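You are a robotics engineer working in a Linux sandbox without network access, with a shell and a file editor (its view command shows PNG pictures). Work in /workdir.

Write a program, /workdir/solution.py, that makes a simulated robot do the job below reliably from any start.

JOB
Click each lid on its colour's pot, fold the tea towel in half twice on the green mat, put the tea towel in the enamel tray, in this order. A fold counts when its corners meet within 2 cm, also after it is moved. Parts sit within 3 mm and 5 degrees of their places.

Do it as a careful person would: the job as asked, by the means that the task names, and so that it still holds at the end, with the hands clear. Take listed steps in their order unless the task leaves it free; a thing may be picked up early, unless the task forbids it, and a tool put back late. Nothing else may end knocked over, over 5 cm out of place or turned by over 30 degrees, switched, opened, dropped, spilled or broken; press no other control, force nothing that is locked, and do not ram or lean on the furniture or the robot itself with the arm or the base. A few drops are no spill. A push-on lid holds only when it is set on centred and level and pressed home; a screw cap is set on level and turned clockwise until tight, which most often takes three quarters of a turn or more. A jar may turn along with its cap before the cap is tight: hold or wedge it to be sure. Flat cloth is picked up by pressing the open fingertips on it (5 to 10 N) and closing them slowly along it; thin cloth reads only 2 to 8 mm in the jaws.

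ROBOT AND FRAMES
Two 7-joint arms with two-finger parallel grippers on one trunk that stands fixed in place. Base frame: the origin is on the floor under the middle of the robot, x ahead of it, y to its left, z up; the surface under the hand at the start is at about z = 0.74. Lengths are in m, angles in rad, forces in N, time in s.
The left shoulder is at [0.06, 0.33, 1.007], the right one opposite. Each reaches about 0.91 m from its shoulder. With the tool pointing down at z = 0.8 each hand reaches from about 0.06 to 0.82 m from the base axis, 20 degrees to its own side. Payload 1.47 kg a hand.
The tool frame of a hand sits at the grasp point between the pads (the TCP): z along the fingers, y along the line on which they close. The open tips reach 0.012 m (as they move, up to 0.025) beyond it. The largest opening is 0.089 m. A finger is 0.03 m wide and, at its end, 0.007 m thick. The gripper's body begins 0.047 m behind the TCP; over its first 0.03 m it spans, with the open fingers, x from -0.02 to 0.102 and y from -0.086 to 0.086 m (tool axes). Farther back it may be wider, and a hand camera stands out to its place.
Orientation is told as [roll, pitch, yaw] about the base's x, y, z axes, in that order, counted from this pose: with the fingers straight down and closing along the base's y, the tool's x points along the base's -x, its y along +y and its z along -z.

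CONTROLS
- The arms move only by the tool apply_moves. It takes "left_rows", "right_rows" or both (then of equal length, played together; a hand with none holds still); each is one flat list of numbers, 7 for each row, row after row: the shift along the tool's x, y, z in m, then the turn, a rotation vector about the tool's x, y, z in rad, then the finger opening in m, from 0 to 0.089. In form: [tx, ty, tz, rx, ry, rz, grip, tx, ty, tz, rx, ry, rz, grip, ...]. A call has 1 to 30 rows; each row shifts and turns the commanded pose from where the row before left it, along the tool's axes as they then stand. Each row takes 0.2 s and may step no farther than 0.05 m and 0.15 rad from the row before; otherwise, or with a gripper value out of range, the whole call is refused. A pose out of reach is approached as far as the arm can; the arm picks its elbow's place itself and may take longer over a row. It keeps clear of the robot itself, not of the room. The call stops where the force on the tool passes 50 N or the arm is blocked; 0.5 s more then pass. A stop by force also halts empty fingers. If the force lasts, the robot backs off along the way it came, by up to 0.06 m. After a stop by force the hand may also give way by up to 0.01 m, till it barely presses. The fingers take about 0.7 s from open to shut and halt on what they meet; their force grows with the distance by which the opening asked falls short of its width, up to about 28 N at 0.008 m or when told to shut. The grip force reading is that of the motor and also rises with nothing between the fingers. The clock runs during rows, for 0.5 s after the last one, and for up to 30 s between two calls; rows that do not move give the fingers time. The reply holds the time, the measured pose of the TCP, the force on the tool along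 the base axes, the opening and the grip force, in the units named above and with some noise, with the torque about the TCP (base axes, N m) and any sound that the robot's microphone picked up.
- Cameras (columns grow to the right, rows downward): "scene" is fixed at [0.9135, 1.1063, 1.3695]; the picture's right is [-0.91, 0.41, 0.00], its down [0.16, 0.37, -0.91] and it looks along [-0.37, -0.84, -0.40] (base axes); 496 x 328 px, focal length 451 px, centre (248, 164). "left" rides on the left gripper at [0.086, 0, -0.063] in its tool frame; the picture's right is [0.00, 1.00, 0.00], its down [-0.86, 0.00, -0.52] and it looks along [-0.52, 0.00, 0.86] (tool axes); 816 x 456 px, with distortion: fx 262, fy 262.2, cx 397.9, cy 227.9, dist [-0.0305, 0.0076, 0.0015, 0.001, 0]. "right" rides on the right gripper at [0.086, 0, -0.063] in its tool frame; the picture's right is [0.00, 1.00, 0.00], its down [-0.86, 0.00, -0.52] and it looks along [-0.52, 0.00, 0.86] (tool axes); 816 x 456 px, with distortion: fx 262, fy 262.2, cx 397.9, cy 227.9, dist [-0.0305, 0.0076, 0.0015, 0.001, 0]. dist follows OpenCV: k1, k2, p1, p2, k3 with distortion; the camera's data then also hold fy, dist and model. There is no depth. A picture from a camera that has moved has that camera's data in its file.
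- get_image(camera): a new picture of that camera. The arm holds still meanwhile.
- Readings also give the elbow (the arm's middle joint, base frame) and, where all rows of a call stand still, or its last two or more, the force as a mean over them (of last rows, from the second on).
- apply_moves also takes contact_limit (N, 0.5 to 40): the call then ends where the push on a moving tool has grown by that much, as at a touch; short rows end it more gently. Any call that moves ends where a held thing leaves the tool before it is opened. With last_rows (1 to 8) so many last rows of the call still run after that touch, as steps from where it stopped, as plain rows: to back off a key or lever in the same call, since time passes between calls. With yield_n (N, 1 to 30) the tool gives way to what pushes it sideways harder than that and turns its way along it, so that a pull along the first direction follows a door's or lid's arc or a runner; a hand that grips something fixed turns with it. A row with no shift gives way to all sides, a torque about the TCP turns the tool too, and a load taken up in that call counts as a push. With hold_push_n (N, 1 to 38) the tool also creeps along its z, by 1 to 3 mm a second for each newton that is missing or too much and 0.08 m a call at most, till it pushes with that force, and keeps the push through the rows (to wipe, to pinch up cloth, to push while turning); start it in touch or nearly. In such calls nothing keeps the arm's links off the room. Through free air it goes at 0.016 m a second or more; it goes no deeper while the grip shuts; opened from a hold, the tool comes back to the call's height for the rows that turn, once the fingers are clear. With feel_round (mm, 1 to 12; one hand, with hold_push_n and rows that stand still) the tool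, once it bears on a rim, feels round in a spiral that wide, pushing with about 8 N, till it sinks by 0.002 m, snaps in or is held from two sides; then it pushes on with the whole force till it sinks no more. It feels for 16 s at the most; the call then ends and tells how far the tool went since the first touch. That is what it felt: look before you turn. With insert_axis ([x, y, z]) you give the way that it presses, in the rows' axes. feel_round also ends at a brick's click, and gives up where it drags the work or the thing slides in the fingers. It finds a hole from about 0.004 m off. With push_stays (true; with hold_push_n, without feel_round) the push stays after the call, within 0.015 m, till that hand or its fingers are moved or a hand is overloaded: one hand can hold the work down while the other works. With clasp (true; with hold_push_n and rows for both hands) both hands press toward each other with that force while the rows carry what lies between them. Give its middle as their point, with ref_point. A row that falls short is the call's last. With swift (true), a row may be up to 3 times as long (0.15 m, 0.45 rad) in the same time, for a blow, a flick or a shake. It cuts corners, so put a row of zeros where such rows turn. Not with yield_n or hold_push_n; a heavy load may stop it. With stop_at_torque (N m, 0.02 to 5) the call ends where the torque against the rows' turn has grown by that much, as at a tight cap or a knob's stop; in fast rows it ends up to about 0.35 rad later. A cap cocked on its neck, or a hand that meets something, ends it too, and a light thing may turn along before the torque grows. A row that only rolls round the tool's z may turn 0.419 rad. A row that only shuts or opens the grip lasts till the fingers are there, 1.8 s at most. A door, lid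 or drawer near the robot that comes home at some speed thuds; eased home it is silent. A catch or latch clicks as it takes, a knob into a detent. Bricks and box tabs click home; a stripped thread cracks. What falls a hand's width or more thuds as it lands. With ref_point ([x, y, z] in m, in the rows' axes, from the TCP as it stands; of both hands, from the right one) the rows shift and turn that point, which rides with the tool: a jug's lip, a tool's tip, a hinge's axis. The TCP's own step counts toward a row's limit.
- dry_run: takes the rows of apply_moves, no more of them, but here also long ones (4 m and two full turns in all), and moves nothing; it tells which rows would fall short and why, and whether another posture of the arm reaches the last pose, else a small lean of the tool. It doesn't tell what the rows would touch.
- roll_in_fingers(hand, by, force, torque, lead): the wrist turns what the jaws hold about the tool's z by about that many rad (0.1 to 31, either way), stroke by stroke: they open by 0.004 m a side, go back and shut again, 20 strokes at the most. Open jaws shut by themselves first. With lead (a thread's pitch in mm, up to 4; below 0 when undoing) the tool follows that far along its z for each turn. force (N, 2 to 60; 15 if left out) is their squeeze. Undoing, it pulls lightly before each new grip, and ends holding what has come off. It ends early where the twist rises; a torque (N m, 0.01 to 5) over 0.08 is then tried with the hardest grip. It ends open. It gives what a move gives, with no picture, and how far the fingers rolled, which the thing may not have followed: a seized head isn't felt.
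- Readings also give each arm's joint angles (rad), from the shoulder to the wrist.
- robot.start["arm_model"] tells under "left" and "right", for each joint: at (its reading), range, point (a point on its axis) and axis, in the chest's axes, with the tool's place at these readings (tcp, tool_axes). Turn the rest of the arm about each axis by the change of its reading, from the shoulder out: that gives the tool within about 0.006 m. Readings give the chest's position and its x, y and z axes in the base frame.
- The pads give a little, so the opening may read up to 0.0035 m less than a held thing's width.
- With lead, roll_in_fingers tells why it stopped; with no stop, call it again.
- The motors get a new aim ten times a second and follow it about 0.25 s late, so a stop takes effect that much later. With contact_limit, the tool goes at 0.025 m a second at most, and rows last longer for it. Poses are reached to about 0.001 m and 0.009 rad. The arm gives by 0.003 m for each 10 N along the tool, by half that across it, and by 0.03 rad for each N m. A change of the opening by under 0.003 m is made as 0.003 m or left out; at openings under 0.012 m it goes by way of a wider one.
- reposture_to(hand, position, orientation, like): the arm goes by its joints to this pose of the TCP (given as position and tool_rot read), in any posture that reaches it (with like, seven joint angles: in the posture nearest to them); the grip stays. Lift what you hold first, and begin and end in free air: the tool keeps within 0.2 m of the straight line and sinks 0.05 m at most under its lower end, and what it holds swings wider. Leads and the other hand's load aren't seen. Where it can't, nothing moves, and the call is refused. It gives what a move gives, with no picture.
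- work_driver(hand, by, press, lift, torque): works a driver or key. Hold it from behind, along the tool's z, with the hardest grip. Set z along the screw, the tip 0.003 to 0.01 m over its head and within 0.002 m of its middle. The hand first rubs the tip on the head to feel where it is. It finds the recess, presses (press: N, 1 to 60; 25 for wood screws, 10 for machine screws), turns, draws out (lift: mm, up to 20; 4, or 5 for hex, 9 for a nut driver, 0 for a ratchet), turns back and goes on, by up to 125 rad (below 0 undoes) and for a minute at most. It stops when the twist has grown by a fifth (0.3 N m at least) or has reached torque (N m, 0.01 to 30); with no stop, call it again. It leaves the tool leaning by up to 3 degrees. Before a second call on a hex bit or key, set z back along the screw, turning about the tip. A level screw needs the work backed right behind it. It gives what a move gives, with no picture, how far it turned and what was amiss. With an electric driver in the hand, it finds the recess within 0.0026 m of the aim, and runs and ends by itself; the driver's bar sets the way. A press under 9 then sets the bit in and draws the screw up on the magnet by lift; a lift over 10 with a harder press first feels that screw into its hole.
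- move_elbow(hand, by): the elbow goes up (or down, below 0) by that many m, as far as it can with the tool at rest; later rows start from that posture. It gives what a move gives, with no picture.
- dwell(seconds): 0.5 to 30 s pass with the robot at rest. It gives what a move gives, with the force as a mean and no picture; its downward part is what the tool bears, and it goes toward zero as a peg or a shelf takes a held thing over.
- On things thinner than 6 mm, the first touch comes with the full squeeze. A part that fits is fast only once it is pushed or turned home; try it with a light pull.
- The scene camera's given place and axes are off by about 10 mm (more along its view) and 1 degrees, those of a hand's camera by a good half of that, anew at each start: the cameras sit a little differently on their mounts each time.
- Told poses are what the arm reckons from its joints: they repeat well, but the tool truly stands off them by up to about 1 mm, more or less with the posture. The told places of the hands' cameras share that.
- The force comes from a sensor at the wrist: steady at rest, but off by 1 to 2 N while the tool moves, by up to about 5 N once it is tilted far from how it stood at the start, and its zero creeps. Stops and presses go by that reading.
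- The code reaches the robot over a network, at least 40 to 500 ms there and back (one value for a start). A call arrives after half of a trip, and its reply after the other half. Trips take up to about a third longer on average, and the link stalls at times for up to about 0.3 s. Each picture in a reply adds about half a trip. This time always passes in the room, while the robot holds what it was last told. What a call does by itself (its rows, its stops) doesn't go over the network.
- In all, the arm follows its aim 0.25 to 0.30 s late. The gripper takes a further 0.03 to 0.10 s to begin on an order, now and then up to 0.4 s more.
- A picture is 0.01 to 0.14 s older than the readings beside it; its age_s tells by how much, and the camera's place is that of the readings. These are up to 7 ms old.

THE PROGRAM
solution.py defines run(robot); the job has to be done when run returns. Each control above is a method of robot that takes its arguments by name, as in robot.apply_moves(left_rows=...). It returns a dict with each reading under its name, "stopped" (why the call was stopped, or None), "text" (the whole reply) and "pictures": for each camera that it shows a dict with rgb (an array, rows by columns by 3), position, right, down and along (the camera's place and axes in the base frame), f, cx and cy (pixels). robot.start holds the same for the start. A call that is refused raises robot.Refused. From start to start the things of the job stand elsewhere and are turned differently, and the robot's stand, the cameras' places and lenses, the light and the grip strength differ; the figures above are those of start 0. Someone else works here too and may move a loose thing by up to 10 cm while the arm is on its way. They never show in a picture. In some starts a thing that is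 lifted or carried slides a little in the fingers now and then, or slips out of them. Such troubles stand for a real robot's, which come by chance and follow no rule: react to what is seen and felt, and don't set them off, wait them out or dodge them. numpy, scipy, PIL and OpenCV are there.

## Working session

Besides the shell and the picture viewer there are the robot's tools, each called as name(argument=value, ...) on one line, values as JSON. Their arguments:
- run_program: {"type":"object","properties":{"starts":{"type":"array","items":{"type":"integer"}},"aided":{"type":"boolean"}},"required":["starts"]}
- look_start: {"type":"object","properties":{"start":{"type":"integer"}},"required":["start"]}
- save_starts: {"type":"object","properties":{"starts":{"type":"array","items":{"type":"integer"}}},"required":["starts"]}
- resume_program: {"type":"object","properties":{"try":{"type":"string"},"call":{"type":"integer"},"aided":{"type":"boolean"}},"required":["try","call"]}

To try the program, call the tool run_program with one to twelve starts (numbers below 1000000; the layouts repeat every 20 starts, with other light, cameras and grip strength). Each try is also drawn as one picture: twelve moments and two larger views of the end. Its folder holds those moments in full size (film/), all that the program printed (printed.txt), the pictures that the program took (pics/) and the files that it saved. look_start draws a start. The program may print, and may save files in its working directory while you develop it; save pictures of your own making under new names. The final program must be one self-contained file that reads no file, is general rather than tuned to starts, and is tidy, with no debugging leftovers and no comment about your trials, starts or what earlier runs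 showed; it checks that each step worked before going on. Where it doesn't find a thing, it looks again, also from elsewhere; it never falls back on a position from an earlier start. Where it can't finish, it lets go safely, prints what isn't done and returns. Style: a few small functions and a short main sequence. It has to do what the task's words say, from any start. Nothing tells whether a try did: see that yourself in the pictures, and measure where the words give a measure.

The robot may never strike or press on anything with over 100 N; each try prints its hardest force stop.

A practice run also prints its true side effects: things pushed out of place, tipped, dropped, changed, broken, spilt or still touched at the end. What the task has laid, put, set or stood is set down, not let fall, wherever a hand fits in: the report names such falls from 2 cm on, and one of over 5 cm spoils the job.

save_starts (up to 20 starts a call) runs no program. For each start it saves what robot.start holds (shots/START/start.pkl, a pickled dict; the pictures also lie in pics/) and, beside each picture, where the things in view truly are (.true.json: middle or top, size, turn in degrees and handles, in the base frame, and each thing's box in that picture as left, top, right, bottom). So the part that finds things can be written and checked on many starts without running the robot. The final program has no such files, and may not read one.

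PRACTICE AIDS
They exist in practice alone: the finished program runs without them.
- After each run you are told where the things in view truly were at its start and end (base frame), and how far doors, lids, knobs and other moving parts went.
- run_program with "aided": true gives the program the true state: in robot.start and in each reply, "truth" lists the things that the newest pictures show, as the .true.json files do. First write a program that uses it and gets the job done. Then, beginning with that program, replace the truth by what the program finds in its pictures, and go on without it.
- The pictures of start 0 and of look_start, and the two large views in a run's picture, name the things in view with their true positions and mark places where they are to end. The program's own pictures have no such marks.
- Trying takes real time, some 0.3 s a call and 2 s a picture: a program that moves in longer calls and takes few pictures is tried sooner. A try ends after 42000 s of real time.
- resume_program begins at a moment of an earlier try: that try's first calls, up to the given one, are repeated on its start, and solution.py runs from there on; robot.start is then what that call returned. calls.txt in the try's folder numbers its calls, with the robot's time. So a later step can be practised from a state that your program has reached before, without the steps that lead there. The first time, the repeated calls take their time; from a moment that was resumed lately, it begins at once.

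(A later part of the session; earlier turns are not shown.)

```bash
cd /workdir; cat src/4_towel_sight.py src/6_towel.py
```

```text
# ---------------------------------------------------------------- seeing the towel

LONG, SHORT = 0.433, 0.313      # the towel's edges
STRIPES = 0.038                 # how far its pairs of stripes run from the short edges
CELL = 0.002
Tip = namedtuple('Tip', 'index place inward sharp clean long_edge')


def towel_outline(view, middle, half, z, mat):
    """The towel's outline within a box, anticlockwise and evenly spaced; empty if it isn't there."""
    cells = grid(middle - half, middle + half, CELL)
    red, blue = view.tint[..., 0], view.tint[..., 1]
    yellow = opened((blue < -0.22) & (red > -0.12) & (red < -0.41 * blue) & (view.light > 20), 1)
    yellow = view.read(yellow, cells, z) > 0.5
    not_mat = view.read((red > -0.15) & (view.light > 12), cells, z) > 0.5
    on_mat = (abs(cells - mat) < MAT_HALF - 0.008).all(-1) & (cells[..., 1] < mat[1] + 0.28)
    body = biggest(closed(yellow, 6))
    nearby = morphed(body, cv2.MORPH_DILATE, 20)
    mask = biggest(opened(closed(not_mat & np.where(on_mat, nearby, body) | body & yellow, 1), 1))
    if mask.sum() * CELL ** 2 < 0.005:
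        return np.zeros((0, 2))
    points = cells[0, 0] + border(mask)[:, ::-1] * CELL
    points = (points + np.roll(points, 1, 0) + np.roll(points, -1, 0)) / 3
    run = np.cumsum(norm(points - np.roll(points, 1, 0), axis=1))
    points = np.stack([np.interp(np.arange(0, run[-1], CELL), run, p, period=run[-1]) for p in points.T], 1)
    return points if cv2.contourArea(points.astype(np.float32), True) > 0 else points[::-1]


def area(outline):
    return cv2.contourArea(outline.astype(np.float32))


def fit_line(points):
    """Middle, direction (first to last) and scatter of points along a line."""
    middle = points.mean(0)
    _, sizes, axes = np.linalg.svd(points - middle, full_matrices=False)
    return middle, axes[0] * np.sign(axes[0] @ (points[-1] - points[0])), sizes[1] / np.sqrt(len(points))


def striped(view, corner, short_edge, long_edge):
    """0 to 1: how clearly the stripes run beside this edge of a corner."""
    spots = grid((0.006, -0.03), (0.04, 0.031), CELL) + [0, STRIPES]
    redness = np.median(view.read(view.tint[..., 0], corner + spots @ [short_edge, long_edge], TABLE + 0.004), 0)
    return np.clip((redness[10:21].mean() - max(redness[:7].mean(), redness[-6:].mean())) / 0.08, 0, 1)


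def tips(outline, view):
    """The points that jut out; 'clean' rates each as a true corner that lies flat."""
    def opening(span):
        ahead, behind = unit(np.roll(outline, -span, 0) - outline), unit(np.roll(outline, span, 0) - outline)
        return (heading(behind.T) - heading(ahead.T)) % (2 * PI), unit(ahead + behind)

    jut, inward = 0.7 * opening(10)[0] + 0.3 * opening(25)[0], opening(15)[1]
    found = []
    for i in np.flatnonzero((jut < 2.55) & (jut == np.min([np.roll(jut, k) for k in range(-14, 15)], 0))):
        (p, a, scatter_a), (q, b, scatter_b) = [
            fit_line(np.take(outline, i + way * np.arange(4, 22), 0, mode='wrap')) for way in (1, -1)]
        square, long_edge, corner = bell(a @ b, 0.35), a, outline[i]
        if square > 0.1:
            corner = p + a * np.linalg.solve(np.c_[a, -b], q - p)[0]
            square *= bell(max(scatter_a, scatter_b), 0.0025) * bell(norm(corner - outline[i]), 0.015)
            marks = striped(view, corner, a, b), striped(view, corner, b, a)
            square, long_edge = square * abs(marks[0] - marks[1]), b if marks[0] > marks[1] else a
        found.append(Tip(i, outline[i], inward[i], np.clip(2.55 - jut[i], 0, 1), square, long_edge))
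    return found


def lies_beyond(outline, pair):
    """Whether the towel lies on the far side of the line between two tips."""
    return (outline.mean(0) - pair['left'].place) @ across(pair['right'].place - pair['left'].place) > 0


def best_pair(outline, found):
    """The tips for the two hands: the ends of a long edge if possible, else far-flung ones."""
    def rating(pair):
        left, right = pair['left'], pair['right']
        span, way = norm(right.place - left.place), unit(right.place - left.place)
        overreach = sum(max(norm(from_shoulder(hand, pinch_point(pair[hand]))) - 0.71, 0) for hand in HANDS)
        if span < 0.33 or overreach > 0.04 or way[1] > -0.3:
            return 0
        between = np.roll(outline, -left.index, 0)[:(right.index - left.index) % len(outline)]
        straight = bell(np.percentile(abs((between - left.place) @ across(way)), 80), 0.02)
        pointing = left.clean * bell(norm(left.long_edge - way), 0.3) + right.clean * bell(norm(right.long_edge + way), 0.3)
        edge = (3 if lies_beyond(outline, pair) else 1.5) * pointing + 2 * straight
        return edge * bell(span - 0.42, 0.09) + 0.2 * (left.sharp + right.sharp) + 8 * (min(span, 0.5) - 0.38) - 20 * overreach

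    pair = max(({'left': left, 'right': right} for left in found for right in found), key=rating, default=None)
    return pair if pair and rating(pair) > 0.3 else None


def pinch_point(tip, inset=0.024):
    return tip.place + inset * tip.inward


Sheet = namedtuple('Sheet', 'middle along length widths near far')


def as_sheet(outline):
    """The outline taken as a rectangle: 'along' is its long axis (leftward), and 'widths' and 'near'
    give its width and its near edge's points at even steps from the right end to the left."""
    _, (a, b), turn = cv2.minAreaRect(outline.astype(np.float32))
    along = towards(np.radians(turn) + (PI / 2 if b > a else 0))
    along *= np.sign(along[1] or 1)
    away = -across(along)
    s, t = outline @ along, outline @ away
    ends = np.percentile(s, [4, 96])
    stations = np.linspace(ends[0] + 0.025, ends[1] - 0.025, 21)
    near, far = np.array([[f(t[abs(s - k) < 0.003]) for k in stations] for f in (np.min, np.max)])
    middle = ends.mean() * along + np.median(near + far) / 2 * away
    edges = [np.outer(stations, along) + np.outer(edge, away) for edge in (near, far)]
    return Sheet(middle, along, ends[1] - ends[0], far - near, *edges)


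def exit_point(outline, start, way):
    """Where the line from start along way leaves the outline."""
    close = abs((outline - start) @ across(way)) < 0.012
    reach = (outline[close] - start) @ way
    return start + way * np.median(reach[reach > reach.max() - 0.01])


# ---------------------------------------------------------------- handling the towel

def near_line(rig):
    """The x on which the towel's near edge is laid."""
    return max(rig.mat[0] - MAT_HALF[0] + 0.02, 0.37)


def look_at_mat(rig):
    """Lifts both hands clear; gives the towel's outline and the view."""
    aims = {'left': at('left', rig.mat + [-0.1, 0.5], 1.02, PI),
            'right': camera_over([max(rig.mat[0] - 0.05, 0.46), rig.mat[1]], 0.5, -PI)}
    rig.go({hand: [rig.nudged(hand, z=max(0, 0.9 - rig.pose(hand)[2])), aims[hand]] for hand in HANDS},
           grip=OPEN, swift=True)
    view = rig.view('right')
    return towel_outline(view, rig.mat, MAT_HALF + 0.1, TABLE + 0.003, rig.mat), view


def squeeze(rig, hands, opening, force):
    """Presses the open fingertips on the cloth and closes them slowly."""
    gaps = [opening, *np.arange(opening, 0.0135, -0.005), 0, 0, 0, 0]
    rig.grip.update(dict.fromkeys(hands, 0))
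    rows = [[0.0002 * (-1) ** k, 0, 0, 0, 0, 0, gap] for k, gap in enumerate(gaps)]
    rig.play(dict.fromkeys(hands, rows), hold_push_n=force)


def pinch(rig, spots, opening=0.045, force=7, floor=TABLE):
    """Pinches up the cloth at {hand: (xy, yaw)}; tells whether every hand got some."""
    def poses(height):
        return {hand: [at(hand, xy, floor + height, yaw, needed_lean(hand, xy, floor + 0.025))]
                for hand, (xy, yaw) in spots.items()}

    rig.go({hand: [at(hand, xy, floor + 0.11, yaw)] for hand, (xy, yaw) in spots.items()}, grip=opening, swift=True)
    rig.go(poses(0.03), step=0.03)
    squeeze(rig, spots, opening, force)
    return rig.holds(*spots)


def pinch_tips(rig, found, turn):
    """Pinches {hand: tip}, a little deeper after a miss; the wrists keep room for a later turn."""
    for inset in (0.024, 0.033):
        pinch(rig, {hand: (pinch_point(tip, inset), yaw_closing_along(hand, heading(tip.inward), tip.place, turn))
                    for hand, tip in found.items() if not rig.holds(hand)})
        if rig.holds(*found):
            return True
    return False


def pinch_layers(rig, hand, xy, yaw, opening, least, most):
    """Pinches folded cloth, again if need be, till the jaws read as they do on all its layers."""
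    pinch(rig, {hand: (xy, yaw)}, opening, 10)
    for _ in range(4):
        rig.go({hand: [rig.nudged(hand, z=0.009)]})
        if least < rig.gap(hand) < most:
            return True
        rig.fingers([hand], [0.029])
        squeeze(rig, [hand], 0.029, 10)
    return False


def let_go(rig, hands, onward=(0, 0)):
    rig.fingers(hands, [0.015, 0.028])
    rig.go({hand: [rig.nudged(hand, *onward, 0.03)] for hand in hands}, step=0.015)


def put_down(rig):
    """Lowers whatever cloth is still held on to the mat and opens the hands."""
    for hand in HANDS:
        pose = rig.pose(hand)
        if rig.holds(hand) and pose[2] > TABLE + 0.06:
            spot = [near_line(rig) + 0.1, rig.mat[1] + 0.12 * SIDE[hand]]
            rig.go({hand: [at(hand, spot, pose[2], pose[3]), at(hand, spot, TABLE + 0.045, pose[3])]})
    shut = [hand for hand in HANDS if rig.grip[hand] == 0]
    if shut:
        let_go(rig, shut)


def drag_out(rig, tip):
    """Lifts the towel by one tip, so that it falls open, and trails it along the mat."""
    turn = (PI / 2 - heading(tip.inward) + PI / 2) % PI - PI / 2
    if pinch_tips(rig, {'right': tip}, turn):
        x, y, yaw = near_line(rig) + 0.1, rig.mat[1], rig.pose('right')[3]
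        lift = [rig.nudged('right', z=0.02), at('right', (tip.place + rig.mat) / 2, 1.05, yaw),
                at('right', (x + 0.04, y + 0.23), 1.31, yaw + turn)]
        trail = ((x + 0.04, y + 0.23), 1.27), ((x, y - 0.24), 0.8), ((x, y - 0.27), 0.775)
        if rig.go({'right': lift}):
            rig.go({'right': [at('right', spot, z, yaw + turn) for spot, z in trail]})
    put_down(rig)


def lay_out(rig, depth, slack, way):
    """Lifts what both hands hold, draws it taut and lays it on the mat, moving along x that way (1 or -1)."""
    left, right = rig.pose('left'), rig.pose('right')
    span, turn = norm(left[:2] - right[:2]) - 0.012, PI / 2 - heading(left - right)
    yaw = {'left': left[3] + turn, 'right': right[3] + turn}

    def poses(*path):
        return {hand: [at(hand, (x, rig.mat[1] + 0.02 + SIDE[hand] * span / 2), z, yaw[hand]) for x, z in path]
                for hand in HANDS}

    near, closer = near_line(rig), 0.006 * unit(left - right)[:2]
    ways = poses((near + 0.05, TABLE + depth + 0.09))
    for hand in HANDS:
        ways[hand][:0] = [rig.nudged(hand, *(-SIDE[hand] * closer), height) for height in (0.015, 0.08)]
    if not rig.go(ways) or not rig.holds(*HANDS):
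        return False
    rig.go({'right': [rig.nudged('right', y=-0.09)]}, step=0.005, contact_limit=2)
    span = rig.pose('left')[1] - rig.pose('right')[1] - slack
    if span > 0.43 and depth > SHORT / 2:
        depth -= 0.04
    farthest = 0.06 + np.sqrt(0.85 ** 2 - (rig.mat[1] - 0.11) ** 2)
    start, end = (near - 0.11, near + depth) if way > 0 else (min(near + depth + 0.11, farthest), near)
    top = TABLE + depth + 0.035
    path = (start, top + 0.04), (start + 0.01 * way, top), (end - 0.04 * way, TABLE + 0.055), (end, TABLE + 0.034)
    if not rig.holds(*HANDS) or not rig.go(poses(*path)) or not rig.holds(*HANDS):
        return False
    let_go(rig, HANDS, (0.025 * way, 0))
    rig.free_edge = -way
    return True


def lay_packet(rig, hand, end, floor, yaw, way=(0, 1)):
    """Lays the folded towel that hangs from the hand, trailing it along 'way' to 'end'."""
    steps = (0.27, 0.275), (0.27, 0.235), (0.23, 0.2), (0.03, 0.06), (0, 0.036)
    poses = [at(hand, end - back * np.array(way), floor + height, yaw) for back, height in steps]
    if not rig.go({hand: [rig.nudged(hand, z=0.08), at(hand, rig.pose(hand), TABLE + 0.28, yaw), poses[0]]}):
        return False
    if not rig.holds(hand) or not rig.go({hand: poses[1:]}) or not rig.holds(hand):
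        return False
    let_go(rig, [hand], 0.02 * np.array(way))
    return True


def free_edge(rig, sheet):
    return sheet.near if rig.free_edge < 0 else sheet.far


def lies_flat(rig, outline):
    sheet = as_sheet(outline)
    return (abs(sheet.length - LONG) < 0.015 and sheet.along[1] > 0.9 and sheet.widths.min() > SHORT - 0.035
            and fit_line(free_edge(rig, sheet))[2] < 0.005)


def spread(rig, tangled):
    """Spreads the towel on the mat and gives its outline; a tangled one is first shaken out."""
    pair = None
    for _ in range(10):
        outline, view = look_at_mat(rig)
        if not len(outline):
            continue
        if lies_flat(rig, outline):
            return outline
        found = tips(outline, view)
        pair = None if tangled or pair and area(outline) < 0.06 else best_pair(outline, found)
        if pair:
            neat = min(tip.clean for tip in pair.values()) > 0.15 and lies_beyond(outline, pair)
            if pinch_tips(rig, pair, PI / 2 - heading(pair['left'].place - pair['right'].place)):
                lay_out(rig, SHORT - 0.03, 0.01, -1 if neat else 1)
            put_down(rig)
        else:
            drag_out(rig, max(found, key=lambda tip: tip.clean + 2 * norm(tip.place - outline.mean(0))
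                              - 20 * max(norm(from_shoulder('right', pinch_point(tip))) - 0.71, 0)))
        tangled = False
    raise Unfinished('the towel could not be spread out')


def fold_first(rig, outline):
    """Lifts the towel by the ends of its long middle line and lays it down doubled."""
    sheet = as_sheet(outline)
    middle = free_edge(rig, sheet) + rig.free_edge * across(sheet.along) * SHORT / 2
    turn = PI / 2 - heading(sheet.along)
    spots = {}
    for hand, end in zip(HANDS, (middle[-3:], middle[:3])):
        outward = SIDE[hand] * sheet.along
        xy = exit_point(outline, end.mean(0), outward) - 0.022 * outward
        spots[hand] = xy, yaw_closing_along(hand, heading(across(outward)), xy, turn)
    done = pinch(rig, spots) and lay_out(rig, SHORT / 2 - 0.01, 0.005, 1)
    put_down(rig)
    return done


def middle_line(outline):
    """Both ends (right, left) of the line that runs along the middle of a folded towel."""
    sheet = as_sheet(outline)
    middle, along, _ = fit_line((sheet.near + sheet.far) / 2)
    return exit_point(outline, middle, -along), exit_point(outline, middle, along)


def fold_second(rig, outline):
    """Lifts the doubled towel by its middle and lays it down doubled again."""
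    right, left = middle_line(outline)
    middle, turn = (right + left) / 2, PI / 2 - heading(left - right)
    yaw = yaw_closing_along('right', heading(left - right), middle, turn)
    done = (pinch_layers(rig, 'right', middle, yaw, 0.06, 0.0027, 0.0055)
            and lay_packet(rig, 'right', np.array([near_line(rig) + 0.08, rig.mat[1] + 0.18]), TABLE, yaw + turn))
    put_down(rig)
    return done


def carry(rig, outline, tray):
    """Takes the folded towel by its fold and lays it in the tray."""
    right, left = middle_line(outline)
    spot, turn = left - 0.022 * unit(left - right), PI / 2 - heading(left - right)
    yaw = yaw_closing_along('left', heading(left - right), spot, turn)
    done = (pinch_layers(rig, 'left', spot, yaw, 0.055, 0.003, 0.009)
            and lay_packet(rig, 'left', tray + [0, 0.085], TABLE + 0.013, yaw + turn))
    put_down(rig)
    return done
```

```bash
cd /workdir; cat dev/mk.sh dev/wrap.py dev/m_towel.py dev/sum.sh dev/t_zoom.py dev/t_pair.py dev/v.py
```

```text
#!/bin/bash
# usage: mk.sh main.py "traced names"
cd /workdir; { cat src/[0-6]_*.py; cat $1; echo "TRACE = '$2'.split()"; cat dev/wrap.py; } > solution.py; python3 -m pyflakes solution.py 2>/dev/null; python3 -c "import ast;ast.parse(open('/workdir/solution.py').read())"


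# ======== development wrapper
import pickle as _pickle, time as _time
_LOG = open('log.txt', 'w')
def log(*a): print(*a, file=_LOG, flush=True)
def _short(v):
    if isinstance(v, np.ndarray): return str(v.round(4).tolist()) if v.size < 13 else '<%s>' % (v.shape,)
    if isinstance(v, (float, np.floating)): return '%.4f' % v
    if isinstance(v, dict): return '{' + ', '.join('%s: %s' % (k, _short(x)) for k, x in v.items()) + '}'
    if isinstance(v, (list, tuple)): return '(' + ', '.join(map(_short, v[:8])) + ')'
    if isinstance(v, (Rig, View)): return type(v).__name__
    return str(v)
class _Proxy:
    def __init__(s, robot): s._r = robot; s.start = robot.start; s.Refused = robot.Refused; s.n = 0; s.k = 0; s.rig = None
    def __getattr__(s, name):
        f = getattr(s._r, name)
        def call(**kw):
            t = _time.time(); r = f(**kw); s.k += 1
            if name == 'get_image':
                s.n += 1; _pickle.dump(r, open('shot%03d_%s.pkl' % (s.n, kw['camera']), 'wb'))
                T = [x for x in r.get('truth') or [] if x['name'] == 'tea towel']; extra = ''
                if T:
                    C = np.array(T[0]['own_corners'])
                    extra = '%s open %.2f d %s' % (C.tolist(), T[0]['lies_open'], [int(1e3 * norm(C[i] - C[j])) for i, j in ((0, 3), (1, 2), (0, 1), (2, 3), (0, 2), (1, 3))])
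                log('  #%d shot%03d_%s' % (s.k, s.n, kw['camera']), extra)
            else:
                hs = [h for h in HANDS if h + '_rows' in kw or kw.get('hand') == h]
                log('  #%d t=%.1f real %.0f' % (s.k, r['time_s'], _time.time() - t), *['%s %s %s F%s gap %.4f %s' % (h[0], r[h + '_position'], np.round(r[h + '_tool_rot'], 2).tolist(), r[h + '_wrist_force'], r[h + '_finger_gap'], r[h + '_gripper_force']) for h in hs],
                    {k: v for k, v in kw.items() if 'rows' not in k and k != 'swift'} or '', r['stopped'] or '', *[l for l in r['text'].split('\n') if 'heard' in l or 'short' in l or 'felt' in l or 'feel' in l])
            return r
        return call
def _trace(name):
    f = globals()[name]
    def g(*a, **kw):
        log('>', name, ', '.join(_short(x) for x in a if not isinstance(x, (Rig, View))))
        r = f(*a, **kw)
        log('<', name, _short(r))
        if name == 'calibrate': log('mat', np.r_[a[0].mount['left'], a[0].mount['right'], a[0].mat].round(4))
        return r
    globals()[name] = g
for _n in TRACE: _trace(_n)
_run = run
def run(robot):
    try: _run(_Proxy(robot))
    except Unfinished as e: log('UNFINISHED', e)
    except Exception:
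        import traceback; log(traceback.format_exc()); raise
def survey(rig):
    V = [(h, View(rig.robot.start['pictures'][h], np.zeros(6))) for h in HANDS]
    rig.go({'left': [at('left', (0.4, 0.33), 1.1, PI, np.array([0.2, 0]))], 'right': [at('right', (0.45, -0.22), 1.15, -PI, np.array([0.35, 0]))]}, swift=True)
    V += [(h, rig.view(h)) for h in HANDS]
    calibrate(rig, V)
    rack = rig.mat + [-0.18, 0.49]
    for l, r in ((at('left', rack + [0, -0.1], 0.95, PI / 2), camera_over(rig.mat + [-0.1, -0.05], 0.47, -PI / 2)),
                 (at('left', rack + [0, 0.08], 0.95, 1.5 * PI), camera_over(rig.mat + [-0.1, -0.1], 0.4, -1.5 * PI)),
                 (camera_over(rig.mat + [-0.03, 0.28], 0.45, PI), camera_over(rig.mat + [-0.05, -0.12], 0.45, -PI))):
        rig.go({'left': [l], 'right': [r]}, swift=True)
        V += [(h, rig.view(h)) for h in HANDS]
    calibrate(rig, V)
def run(robot):
    rig = Rig(robot)
    survey(rig)
    tangled = False
    for _ in range(1):
        outline = spread(rig, tangled); tangled = True; s = as_sheet(outline); log('FLAT', round(s.length, 4), s.widths.round(3).tolist())
        if not fold_first(rig, outline): continue
        outline, view = look_at_mat(rig); s = as_sheet(outline)
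        log('STRIP', round(s.length, 4), s.widths.round(3).tolist())
        if s.widths.max() > 0.21 or abs(s.length - LONG) > 0.04: continue
        if not fold_second(rig, outline): continue
        outline, view = look_at_mat(rig); s = as_sheet(outline)
        log('PACKET', round(s.length, 4), s.widths.round(3).tolist())
        if s.widths.max() > 0.22 or abs(s.length - LONG / 2) > 0.04: continue
        tray = rig.mat + [0.05, 0.49]
        carry(rig, outline, tray)
        rig.go({'left': [rig.nudged('left', z=0.1), camera_over(tray - [0.03, 0], 0.3, PI)]}, grip=OPEN, swift=True); rig.view('left')
        return
#!/bin/bash
for d in "$@"; do echo "== $d"; sed -n '/^> spread/,$p' $d/log.txt | grep -E "hold_push|out of reach|left the tool|blocked|^> (drag|lay|fold|carry)|^< (pinch_l)|open [01]|^[A-Z]" | sed -E 's/\[\[.*\]\] //; s/ t=[0-9.]+ real [0-9]+//; s/\{.hold_push_n.: [0-9]+\}//; s/out of reach.*/OOR/; s/ \[[-0-9. ,]+\] \[[-0-9. ,]+\] F\[[-0-9. ,]+\] gap//g; s/> drag_out.*/> drag/; s/stopped in row.*/STOP/; s/_right//' | cut -c1-170 | tr '\n' '|' | sed -E 's/\|  #[0-9]+ shot/\n shot/g; s/\|  #[0-9]+//g'; echo; done
import sys; sys.path.insert(0,'dev')
from t_pair import *
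ims=[]
for spec in sys.argv[1:]:
    d,n=spec.split(':')
    for f,v,mat,T in looks('runs/'+d):
        if int(re.findall(r'shot(\d+)',f)[0])!=int(n): continue
        C=np.array(T['own_corners']); done=[]
        for p in C:
            if any(norm(p[:2]-q)<0.08 for q in done): continue
            m=C[norm(C[:,:2]-p[:2],axis=1)<0.08,:2].mean(0); done.append(m)
            res=0.0005; lo=m-0.06; im=np.ascontiguousarray(v.read(v.rgb,grid(lo,lo+0.12-1e-6,res),0.743).astype(np.uint8)[:,:,::-1])
            px=lambda p:tuple(int(round(a)) for a in ((np.array(p[:2])-lo)/res)[::-1])
            tx=[]
            for k,q in enumerate(C):
                g=v.place[:2]+(q[:2]-v.place[:2])*(v.place[2]-0.743)/(v.place[2]-q[2])
                cv2.circle(im,px(g),4,(255,0,255) if k<2 else (255,255,0),1); tx.append((px(g),'%d:%d'%(k,(q[2]-0.74)*1000)))
            im=np.ascontiguousarray(im[::-1,::-1]); cv2.putText(im,spec[4:],(4,16),0,0.5,(0,0,255),1,cv2.LINE_AA)
            for (a,b),t in tx: cv2.putText(im,t,(240-a+6,240-b+4),0,0.42,(255,0,0),1,cv2.LINE_AA)
            ims.append(im)
    if spec.endswith('+'): pass
sheet(ims,7,1.0)
import sys,glob,pickle,re; sys.path.insert(0,'dev')
from v import sheet
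import glob as G
exec(''.join(open(f).read() for f in sorted(G.glob('/workdir/src/[0-6]_*.py'))))
def truth_towel(r):
    T=[t for t in r.get('truth') or [] if t['name']=='tea towel']; return T[0] if T else None
def draw(v,mat,T=None,label='',res=0.0018):
    lo,hi=mat-MAT_HALF-[0.06,0.05],mat+MAT_HALF+[0.02,0.02]
    im=np.ascontiguousarray(v.read(v.rgb,grid(lo,hi,res),0.743).astype(np.uint8)[:,:,::-1])
    px=lambda p:tuple(int(round(a)) for a in ((np.array(p[:2])-lo)/res)[::-1])
    c=towel_outline(v,mat,MAT_HALF+0.1,0.743,mat); tx=[]
    if len(c):
        cv2.polylines(im,[np.array([px(p) for p in c])],True,(255,0,0),1)
        F=tips(c,v)
        for t in F:
            cv2.line(im,px(t.place),px(pinch_point(t)),(0,0,255),2); tx.append((t.place,'%.2f'%t.clean))
            if t.clean>0.2: cv2.line(im,px(t.place),px(t.place+0.08*t.long_edge),(0,255,255),2)
        pr=best_pair(c,F)
        if pr: cv2.line(im,px(pr['left'].place),px(pr['right'].place),(255,255,255),1)
        label+=' A%.3f'%area(c)
    if T:
        for k,p in enumerate(T['own_corners']): cv2.circle(im,px(p),4,(255,0,255) if k<2 else (255,255,0),2)
    im=np.ascontiguousarray(im[::-1,::-1]); H,W=im.shape[:2]
    for p,t in tx: a=px(p); cv2.putText(im,t,(W-a[0]+4,H-a[1]-4),0,0.5,(255,255,255),1,cv2.LINE_AA)
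    cv2.putText(im,label,(4,16),0,0.55,(0,0,255),2,cv2.LINE_AA)
    return im
def looks(d):
    L=open(d+'/log.txt').read(); x=np.array(re.findall(r'\nmat \[([^\]]*)\]',L)[-1].split(),float)
    for f in sorted(glob.glob(d+'/shot*right.pkl')):
        r=pickle.load(open(f,'rb')); pic=r['pictures']['right']
        if abs(pic['along'][0]+0.2)<0.03 and abs(pic['along'][1])<0.03 and abs(pic['position'][2]-1.24)<0.01:
            yield f,View(pic,x[6:12]),x[12:14],truth_towel(r)
if __name__=='__main__':
    ims=[]; N=int(sys.argv[1])
    for d in sys.argv[3:]:
        row=[draw(v,mat,T,f[5:-10].replace('start','').replace('shot','')) for f,v,mat,T in looks(d)]
        ims+=row+[np.zeros_like(row[0])]*(-len(row)%N)
    sheet(ims,N,float(sys.argv[2]))
import sys, pickle, cv2, numpy as np
def load(f):
    if f.endswith('.pkl'):
        r=pickle.load(open(f,'rb')); return np.ascontiguousarray(list(r['pictures'].values())[0]['rgb'][:,:,::-1])
    return cv2.imread(f)
def sheet(ims,cols=2,sc=1.0,labels=None,out='/workdir/dev/v.png'):
    h=max(i.shape[0] for i in ims); w=max(i.shape[1] for i in ims); o=[]
    for k,i in enumerate(ims):
        c=np.zeros((h,w,3),np.uint8); c[:i.shape[0],:i.shape[1]]=i
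        c=cv2.resize(c,None,fx=sc,fy=sc,interpolation=cv2.INTER_AREA if sc<1 else cv2.INTER_CUBIC)
        if labels: cv2.putText(c,labels[k],(4,14),0,0.45,(0,0,255),1,cv2.LINE_AA)
        o.append(c)
    while len(o)%cols: o.append(np.zeros_like(o[0]))
    cv2.imwrite(out,np.vstack([np.hstack(o[i:i+cols]) for i in range(0,len(o),cols)]))
if __name__=='__main__':
    fs=sys.argv[3:]
    sheet([load(f) for f in fs],int(sys.argv[1]),float(sys.argv[2]),[f.replace('runs/','').replace('.pkl','').replace('.png','') for f in fs])
```

```bash
cd /workdir; dev/sum.sh runs/017_start{0,1,9,14,17}; python3 dev/t_pair.py 7 0.62 runs/017_start{0,17,14}
```

```text
== runs/017_start0
  #14 shot009 open 0.25 d [127, 142, 176, 158, 75, 278]|> drag r 0.0056 3.3  
 shot010 open 0.50 d [196, 263, 314, 236, 64, 498] l 0.0019 28.1 r 0.0029 26.6  |> lay_out 0.2830, 0.0100, 1
 shot011 open 0.53 d [210, 219, 358, 174, 175, 384] l 0.0019 27.7 r 0.0065 3.6  |> lay_out 0.2830, 0.0100, -1 r 0.0029 28.5  STOP
 shot012 open 0.26 d [198, 71, 141, 263, 78, 329]|> drag r 0.0024 27.3  
 shot013 open 0.43 d [264, 104, 152, 285, 196, 341] l 0.0103 24.9 r 0.0032 5.8  |> lay_out 0.2830, 0.0100, 1
 shot014 open 0.74 d [244, 136, 418, 386, 416, 461] l 0.0024 28.1 r 0.0024 27.7  |> lay_out 0.2830, 0.0100, -1
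 shot015 open 0.96 d [276, 298, 409, 405, 517, 478]|FLAT 0.4364 [0.307, 0.313, 0.312, 0.316, 0.316, 0.314, 0.314, 0.314, 0.312, 0.314, 0.312, 0.312, 0.311, 0.312, 0.312, 0.31, 0.311, 0.31, 0.312, 0.309, 0.304]|> fold_first <(728, 2)> l 0.0024 27.8 r 0.0024 27.8  |> lay_out 0.1465, 0.0050, 1
 shot016 open 0.49 d [5, 25, 407, 425, 424, 408]|STRIP 0.44 [0.154, 0.159, 0.16, 0.158, 0.158, 0.158, 0.158, 0.158, 0.158, 0.158, 0.16, 0.158, 0.158, 0.156, 0.156, 0.156, 0.156, 0.157, 0.158, 0.156, 0.15]|> fold_second <(591, 2)> r 0.0036 28.3  |< pinch_layers True
 shot017 open 0.25 d [36, 44, 42, 35, 11, 51]|PACKET 0.2284 [0.155, 0.155, 0.155, 0.158, 0.16, 0.16, 0.16, 0.159, 0.16, 0.16, 0.159, 0.16, 0.159, 0.158, 0.158, 0.158, 0.157, 0.157, 0.156, 0.156, 0.157]|> carry <(371, 2)>, [0.5508, 0.2701] l 0.0032 27.3  |< pinch_layers True
 shot018_left open 0.26 d [28, 6, 30, 42, 29, 45]|
== runs/017_start1
  #14 shot009 open 0.25 d [124, 99, 176, 215, 107, 287]|> drag r 0.0029 27.7  
 shot010 open 0.44 d [120, 228, 402, 316, 212, 469] l 0.0021 27.9 r 0.0068 4.4  |> lay_out 0.2830, 0.0100, 1
 shot011 open 0.57 d [312, 179, 347, 344, 172, 486] l 0.0025 28.3 r 0.0044 17.1  |> lay_out 0.2830, 0.0100, 1
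 shot012 open 0.57 d [298, 207, 382, 375, 182, 478] l 0.0021 28.0 r 0.0036 27.9  |> lay_out 0.2830, 0.0100, 1
 shot013 open 0.78 d [229, 207, 372, 424, 476, 426] l 0.0025 27.8 r 0.0021 25.3  |> lay_out 0.2830, 0.0100, -1
 shot014 open 0.97 d [294, 284, 414, 418, 520, 493]|FLAT 0.4368 [0.304, 0.299, 0.312, 0.312, 0.312, 0.314, 0.314, 0.315, 0.315, 0.314, 0.314, 0.316, 0.316, 0.318, 0.317, 0.318, 0.318, 0.316, 0.314, 0.305, 0.312]|> fold_first <(763, 2)> l 0.0025 28.2 r 0.0025 28.1  |> lay_out 0.1465, 0.0050, 1
 shot015 open 0.52 d [17, 23, 418, 424, 431, 411]|STRIP 0.44 [0.16, 0.16, 0.16, 0.16, 0.158, 0.158, 0.159, 0.16, 0.16, 0.16, 0.162, 0.161, 0.161, 0.162, 0.16, 0.16, 0.159, 0.158, 0.156, 0.157, 0.154]|> fold_second <(598, 2)> r 0.0084 9.0   r 0.0072 7.0   r 0.0065 8.1   r 0.0065 5.9   r 0.0047 18.3  |< pinch_layers False|
== runs/017_start9
  #14 shot009 open 0.27 d [118, 90, 185, 216, 121, 285]|> drag r 0.0067 21.5  
 shot010 open 0.32 d [160, 86, 297, 233, 382, 154] l 0.0019 27.4 r 0.0051 3.9  |> lay_out 0.2830, 0.0100, 1
 shot011 open 0.57 d [182, 278, 318, 424, 433, 199] l 0.0000 13.1 r 0.0024 28.1   l 0.0072 5.5  |> lay_out 0.2830, 0.0100, 1
 shot012 open 0.40 d [184, 216, 238, 397, 452, 232]|> drag r 0.0029 12.1  
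 shot013 open 0.37 d [207, 132, 242, 368, 196, 445] l 0.0051 3.6 r 0.0067 5.5  |> lay_out 0.2830, 0.0100, 1
 shot014 open 0.55 d [192, 73, 433, 382, 379, 452] l 0.0024 28.1 r 0.0000 21.2   r 0.0051 3.1  |> lay_out 0.2830, 0.0100, -1 l 0.0024 28.0 r 0.0000 21.5  STOP
 shot015 open 0.54 d [200, 206, 234, 368, 352, 362] l 0.0064 4.0 r 0.0061 5.3  |> lay_out 0.2830, 0.0100, 1
 shot016 open 0.71 d [217, 147, 425, 381, 434, 446] l 0.0024 27.8 r 0.0019 27.7  |> lay_out 0.2830, 0.0100, 1
 shot017 open 0.85 d [246, 233, 415, 430, 493, 478] l 0.0000 19.9 r 0.0024 27.5   l 0.0024 26.5  |> lay_out 0.2830, 0.0100, -1
 shot018 open 0.98 d [305, 290, 424, 413, 519, 507]|FLAT 0.4373 [0.309, 0.303, 0.317, 0.315, 0.315, 0.314, 0.313, 0.311, 0.309, 0.309, 0.311, 0.309, 0.308, 0.307, 0.311, 0.312, 0.314, 0.314, 0.313, 0.3, 0.305]|> fold_first <(743, 2)> l 0.0024 28.2 r 0.0024 27.8  |> lay_out 0.1465, 0.0050, 1
 shot019 open 0.52 d [10, 3, 429, 421, 430, 420]|STRIP 0.4395 [0.157, 0.16, 0.159, 0.158, 0.16, 0.157, 0.158, 0.158, 0.158, 0.158, 0.158, 0.158, 0.158, 0.158, 0.158, 0.158, 0.157, 0.156, 0.156, 0.158, 0.16]|> fold_second <(592, 2)> r 0.0040 28.1  |< pinch_layers True
 shot020 open 0.25 d [13, 27, 9, 39, 36, 15]|PACKET 0.2263 [0.157, 0.156, 0.158, 0.158, 0.157, 0.157, 0.156, 0.158, 0.158, 0.158, 0.158, 0.158, 0.157, 0.158, 0.158, 0.158, 0.158, 0.158, 0.158, 0.159, 0.158]|> carry <(377, 2)>, [0.6492, 0.1701] l 0.0115 27.3   l 0.0091 28.5  |< pinch_layers True
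 shot021_left open 0.27 d [30, 6, 11, 28, 7, 22]|
== runs/017_start14
  #14 shot009 open 0.30 d [135, 93, 169, 225, 117, 291]|> drag r 0.0035 27.1  
 shot010 open 0.44 d [245, 201, 361, 309, 162, 479] l 0.0061 3.0 r 0.0115 26.5  |> lay_out 0.2830, 0.0100, 1
 shot011 open 0.54 d [300, 248, 411, 379, 179, 480] l 0.0019 26.7 r 0.0077 7.2  |> lay_out 0.2830, 0.0100, 1
 shot012 open 0.81 d [176, 232, 420, 415, 492, 433] l 0.0067 4.9 r 0.0048 3.4  |> lay_out 0.2830, 0.0100, 1
 shot013 open 0.84 d [186, 300, 430, 380, 515, 411] l 0.0000 20.3 r 0.0024 26.5   l 0.0016 26.8  |> lay_out 0.2830, 0.0100, -1
 shot014 open 0.22 d [73, 80, 132, 140, 201, 91]|> drag r 0.0024 26.4  
 shot015 open 0.52 d [181, 209, 361, 380, 481, 208] l 0.0088 19.5 r 0.0064 3.8  |> lay_out 0.2830, 0.0100, 1
 shot016 open 0.50 d [219, 248, 403, 371, 494, 198] l 0.0035 26.9 r 0.0029 27.0  |> lay_out 0.2830, 0.0100, 1
 shot017 open 0.78 d [211, 205, 400, 425, 476, 446] l 0.0048 3.9 r 0.0056 3.2  |> lay_out 0.2830, 0.0100, -1
 shot018 open 0.98 d [289, 290, 420, 406, 520, 487]|FLAT 0.436 [0.303, 0.3, 0.312, 0.311, 0.313, 0.314, 0.313, 0.314, 0.312, 0.313, 0.314, 0.314, 0.314, 0.312, 0.315, 0.316, 0.316, 0.314, 0.314, 0.291, 0.298]|> fold_first <(738, 2)> l 0.0024 26.5 r 0.0048 3.3  |> lay_out 0.1465, 0.0050, 1
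 shot019 open 0.51 d [29, 12, 422, 410, 432, 400]|STRIP 0.4416 [0.16, 0.158, 0.158, 0.158, 0.158, 0.16, 0.16, 0.158, 0.158, 0.158, 0.16, 0.16, 0.16, 0.16, 0.159, 0.158, 0.158, 0.158, 0.158, 0.157, 0.15]|> fold_second <(597, 2)> r 0.0080 6.1  |< pinch_layers True
 shot020 open 0.26 d [67, 19, 12, 76, 9, 67]|PACKET 0.2306 [0.155, 0.158, 0.159, 0.162, 0.166, 0.166, 0.164, 0.163, 0.162, 0.162, 0.162, 0.16, 0.16, 0.16, 0.16, 0.16, 0.16, 0.16, 0.161, 0.16, 0.159]|> carry <(377, 2)>, [0.8003, 0.3196] l 0.0035 27.1  |< pinch_layers True
 shot021_left open 0.26 d [54, 18, 17, 44, 15, 47]|
== runs/017_start17
  #14 shot009 open 0.25 d [114, 105, 168, 187, 94, 271]|> drag r 0.0032 27.6  
 shot010 open 0.51 d [138, 123, 421, 370, 299, 487] l 0.0048 3.8 r 0.0060 3.3  |> lay_out 0.2830, 0.0100, -1
 shot011 open 0.82 d [309, 170, 427, 435, 498, 478] l 0.0019 27.6 r 0.0024 28.0  |> lay_out 0.2830, 0.0100, -1
 shot012 open 1.00 d [307, 305, 416, 434, 530, 516]|FLAT 0.4317 [0.308, 0.323, 0.314, 0.314, 0.314, 0.312, 0.312, 0.312, 0.314, 0.314, 0.314, 0.314, 0.314, 0.314, 0.314, 0.318, 0.314, 0.313, 0.314, 0.316, 0.312]|> fold_first <(750, 2)> l 0.0024 27.6 r 0.0024 28.0  |> lay_out 0.1465, 0.0050, 1
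 shot013 open 0.51 d [4, 11, 426, 435, 437, 424]|STRIP 0.438 [0.154, 0.158, 0.156, 0.156, 0.156, 0.156, 0.156, 0.156, 0.158, 0.159, 0.16, 0.16, 0.158, 0.158, 0.158, 0.158, 0.158, 0.158, 0.158, 0.16, 0.158]|> fold_second <(593, 2)> r 0.0112 28.2   r 0.0048 5.7  |< pinch_layers True
 shot014 open 0.27 d [10, 33, 10, 36, 42, 9]|PACKET 0.2402 [0.148, 0.153, 0.156, 0.157, 0.159, 0.158, 0.159, 0.159, 0.159, 0.158, 0.156, 0.157, 0.158, 0.158, 0.157, 0.157, 0.155, 0.154, 0.155, 0.154, 0.154]|> carry <(385, 2)>, [0.4982, 0.2733] l 0.0084 22.0  |< pinch_layers True
 shot015_left open 0.27 d [2, 50, 19, 36, 36, 20]|
```

View /workdir/dev/v.png

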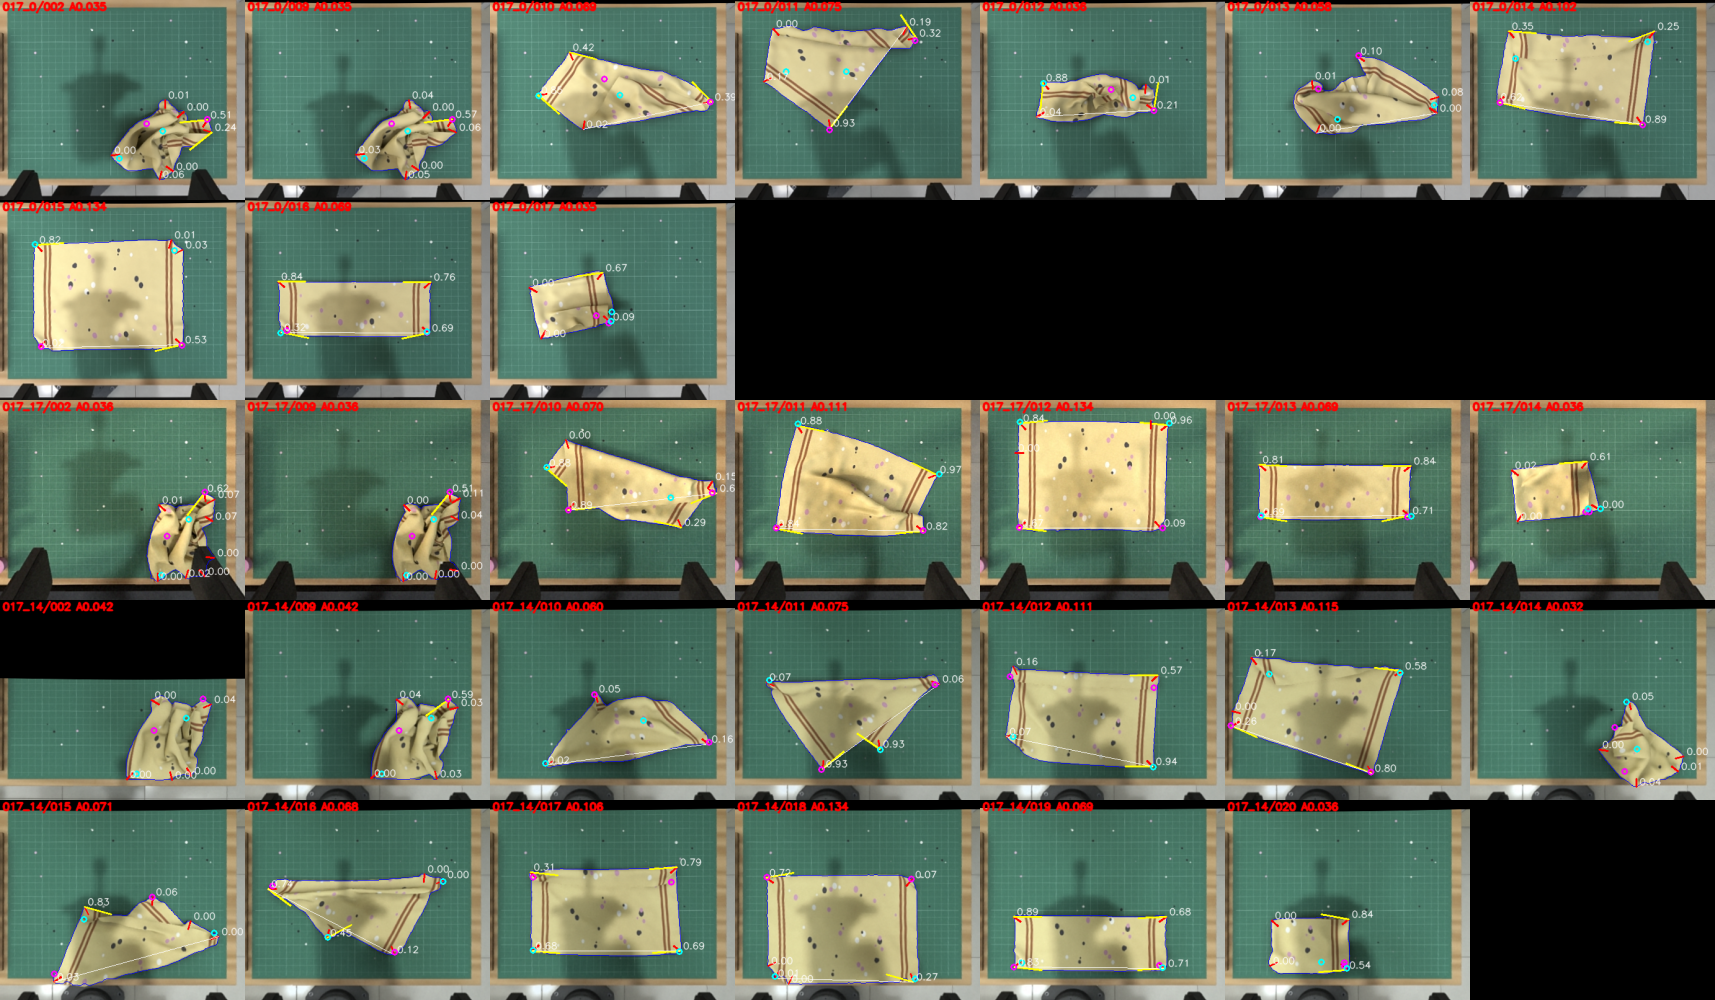

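```bash
cd /workdir; python3 dev/t_zoom.py 017_start0:15 017_start0:16 017_start0:17 017_start17:12 017_start17:13 017_start17:14 017_start14:18 017_start14:19 017_start14:20 017_start9:18 017_start9:19 017_start9:20; grep -n "tea towel" -A25 shots/0/pics/000_right.true.json | head -80
```

```text
1:{"time_s": 0.0, "things": [{"name": "pot lid", "centre": [0.307, 0.209, 0.757], "size": [0.042, 0.042, 0.016], "yaw": -90.0, "tilt": 0, "foot_top_z": [0.749, 0.765], "box": [648, -2, 708, 35]}, {"name": "pot lid", "centre": [0.296, 0.409, 0.757], "size": [0.042, 0.042, 0.016], "yaw": -54.0, "tilt": 0, "foot_top_z": [0.749, 0.765]}, {"name": "pot lid", "centre": [0.307, 0.147, 0.757], "size": [0.042, 0.042, 0.016], "yaw": -90.0, "tilt": 0, "foot_top_z": [0.749, 0.765], "box": [590, -3, 646, 35]}, {"name": "pot lid", "centre": [0.307, 0.27, 0.757], "size": [0.042, 0.042, 0.016], "yaw": -90.0, "tilt": 0, "foot_top_z": [0.749, 0.765], "box": [705, -4, 773, 35]}, {"name": "pot lid", "centre": [0.307, 0.332, 0.757], "size": [0.042, 0.042, 0.016], "yaw": -90.0, "tilt": 0, "foot_top_z": [0.749, 0.765], "box": [763, -6, 823, 35]}, {"name": "tea towel", "centre": [0.379, -0.346, 0.761], "corners": [[0.265, -0.348, 0.761], [0.397, -0.486, 0.756], [0.48, -0.362, 0.755], [0.322, -0.202, 0.741]], "top_z": 0.803, "own_corners": [[0.412, -0.306, 0.741], [0.424, -0.482, 0.745], [0.39, -0.353, 0.796], [0.312, -0.227, 0.741]], "lies_open": 0.25, "box": [53, -4, 286, 173]}, {"name": "green mat", "top": [0.5, -0.22, 0.74], "size": [0.64, 0.5], "yaw": 90.0}, {"name": "enamel tray", "top": [0.55, 0.27, 0.753], "size": [0.29, 0.224], "yaw": -90.0}, {"name": "finger paint set", "centre": [0.385, 0.27, 0.769], "size": [0.29, 0.056, 0.04], "yaw": -90.0, "tilt": 0, "foot_top_z": [0.749, 0.789], "box":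 [562, 64, 819, 120]}, {"name": "finger paint board", "centre": [0.475, 0.27, 0.744], "size": [0.32, 0.4, 0.009], "yaw": -90.0, "tilt": 0, "foot_top_z": [0.74, 0.749], "box": [503, -6, 823, 277]}, {"name": "enamel tray", "centre": [0.55, 0.27, 0.761], "size": [0.3, 0.235, 0.025], "yaw": -90.0, "tilt": 0, "foot_top_z": [0.749, 0.774], "box": [515, 133, 801, 283]}]}
```

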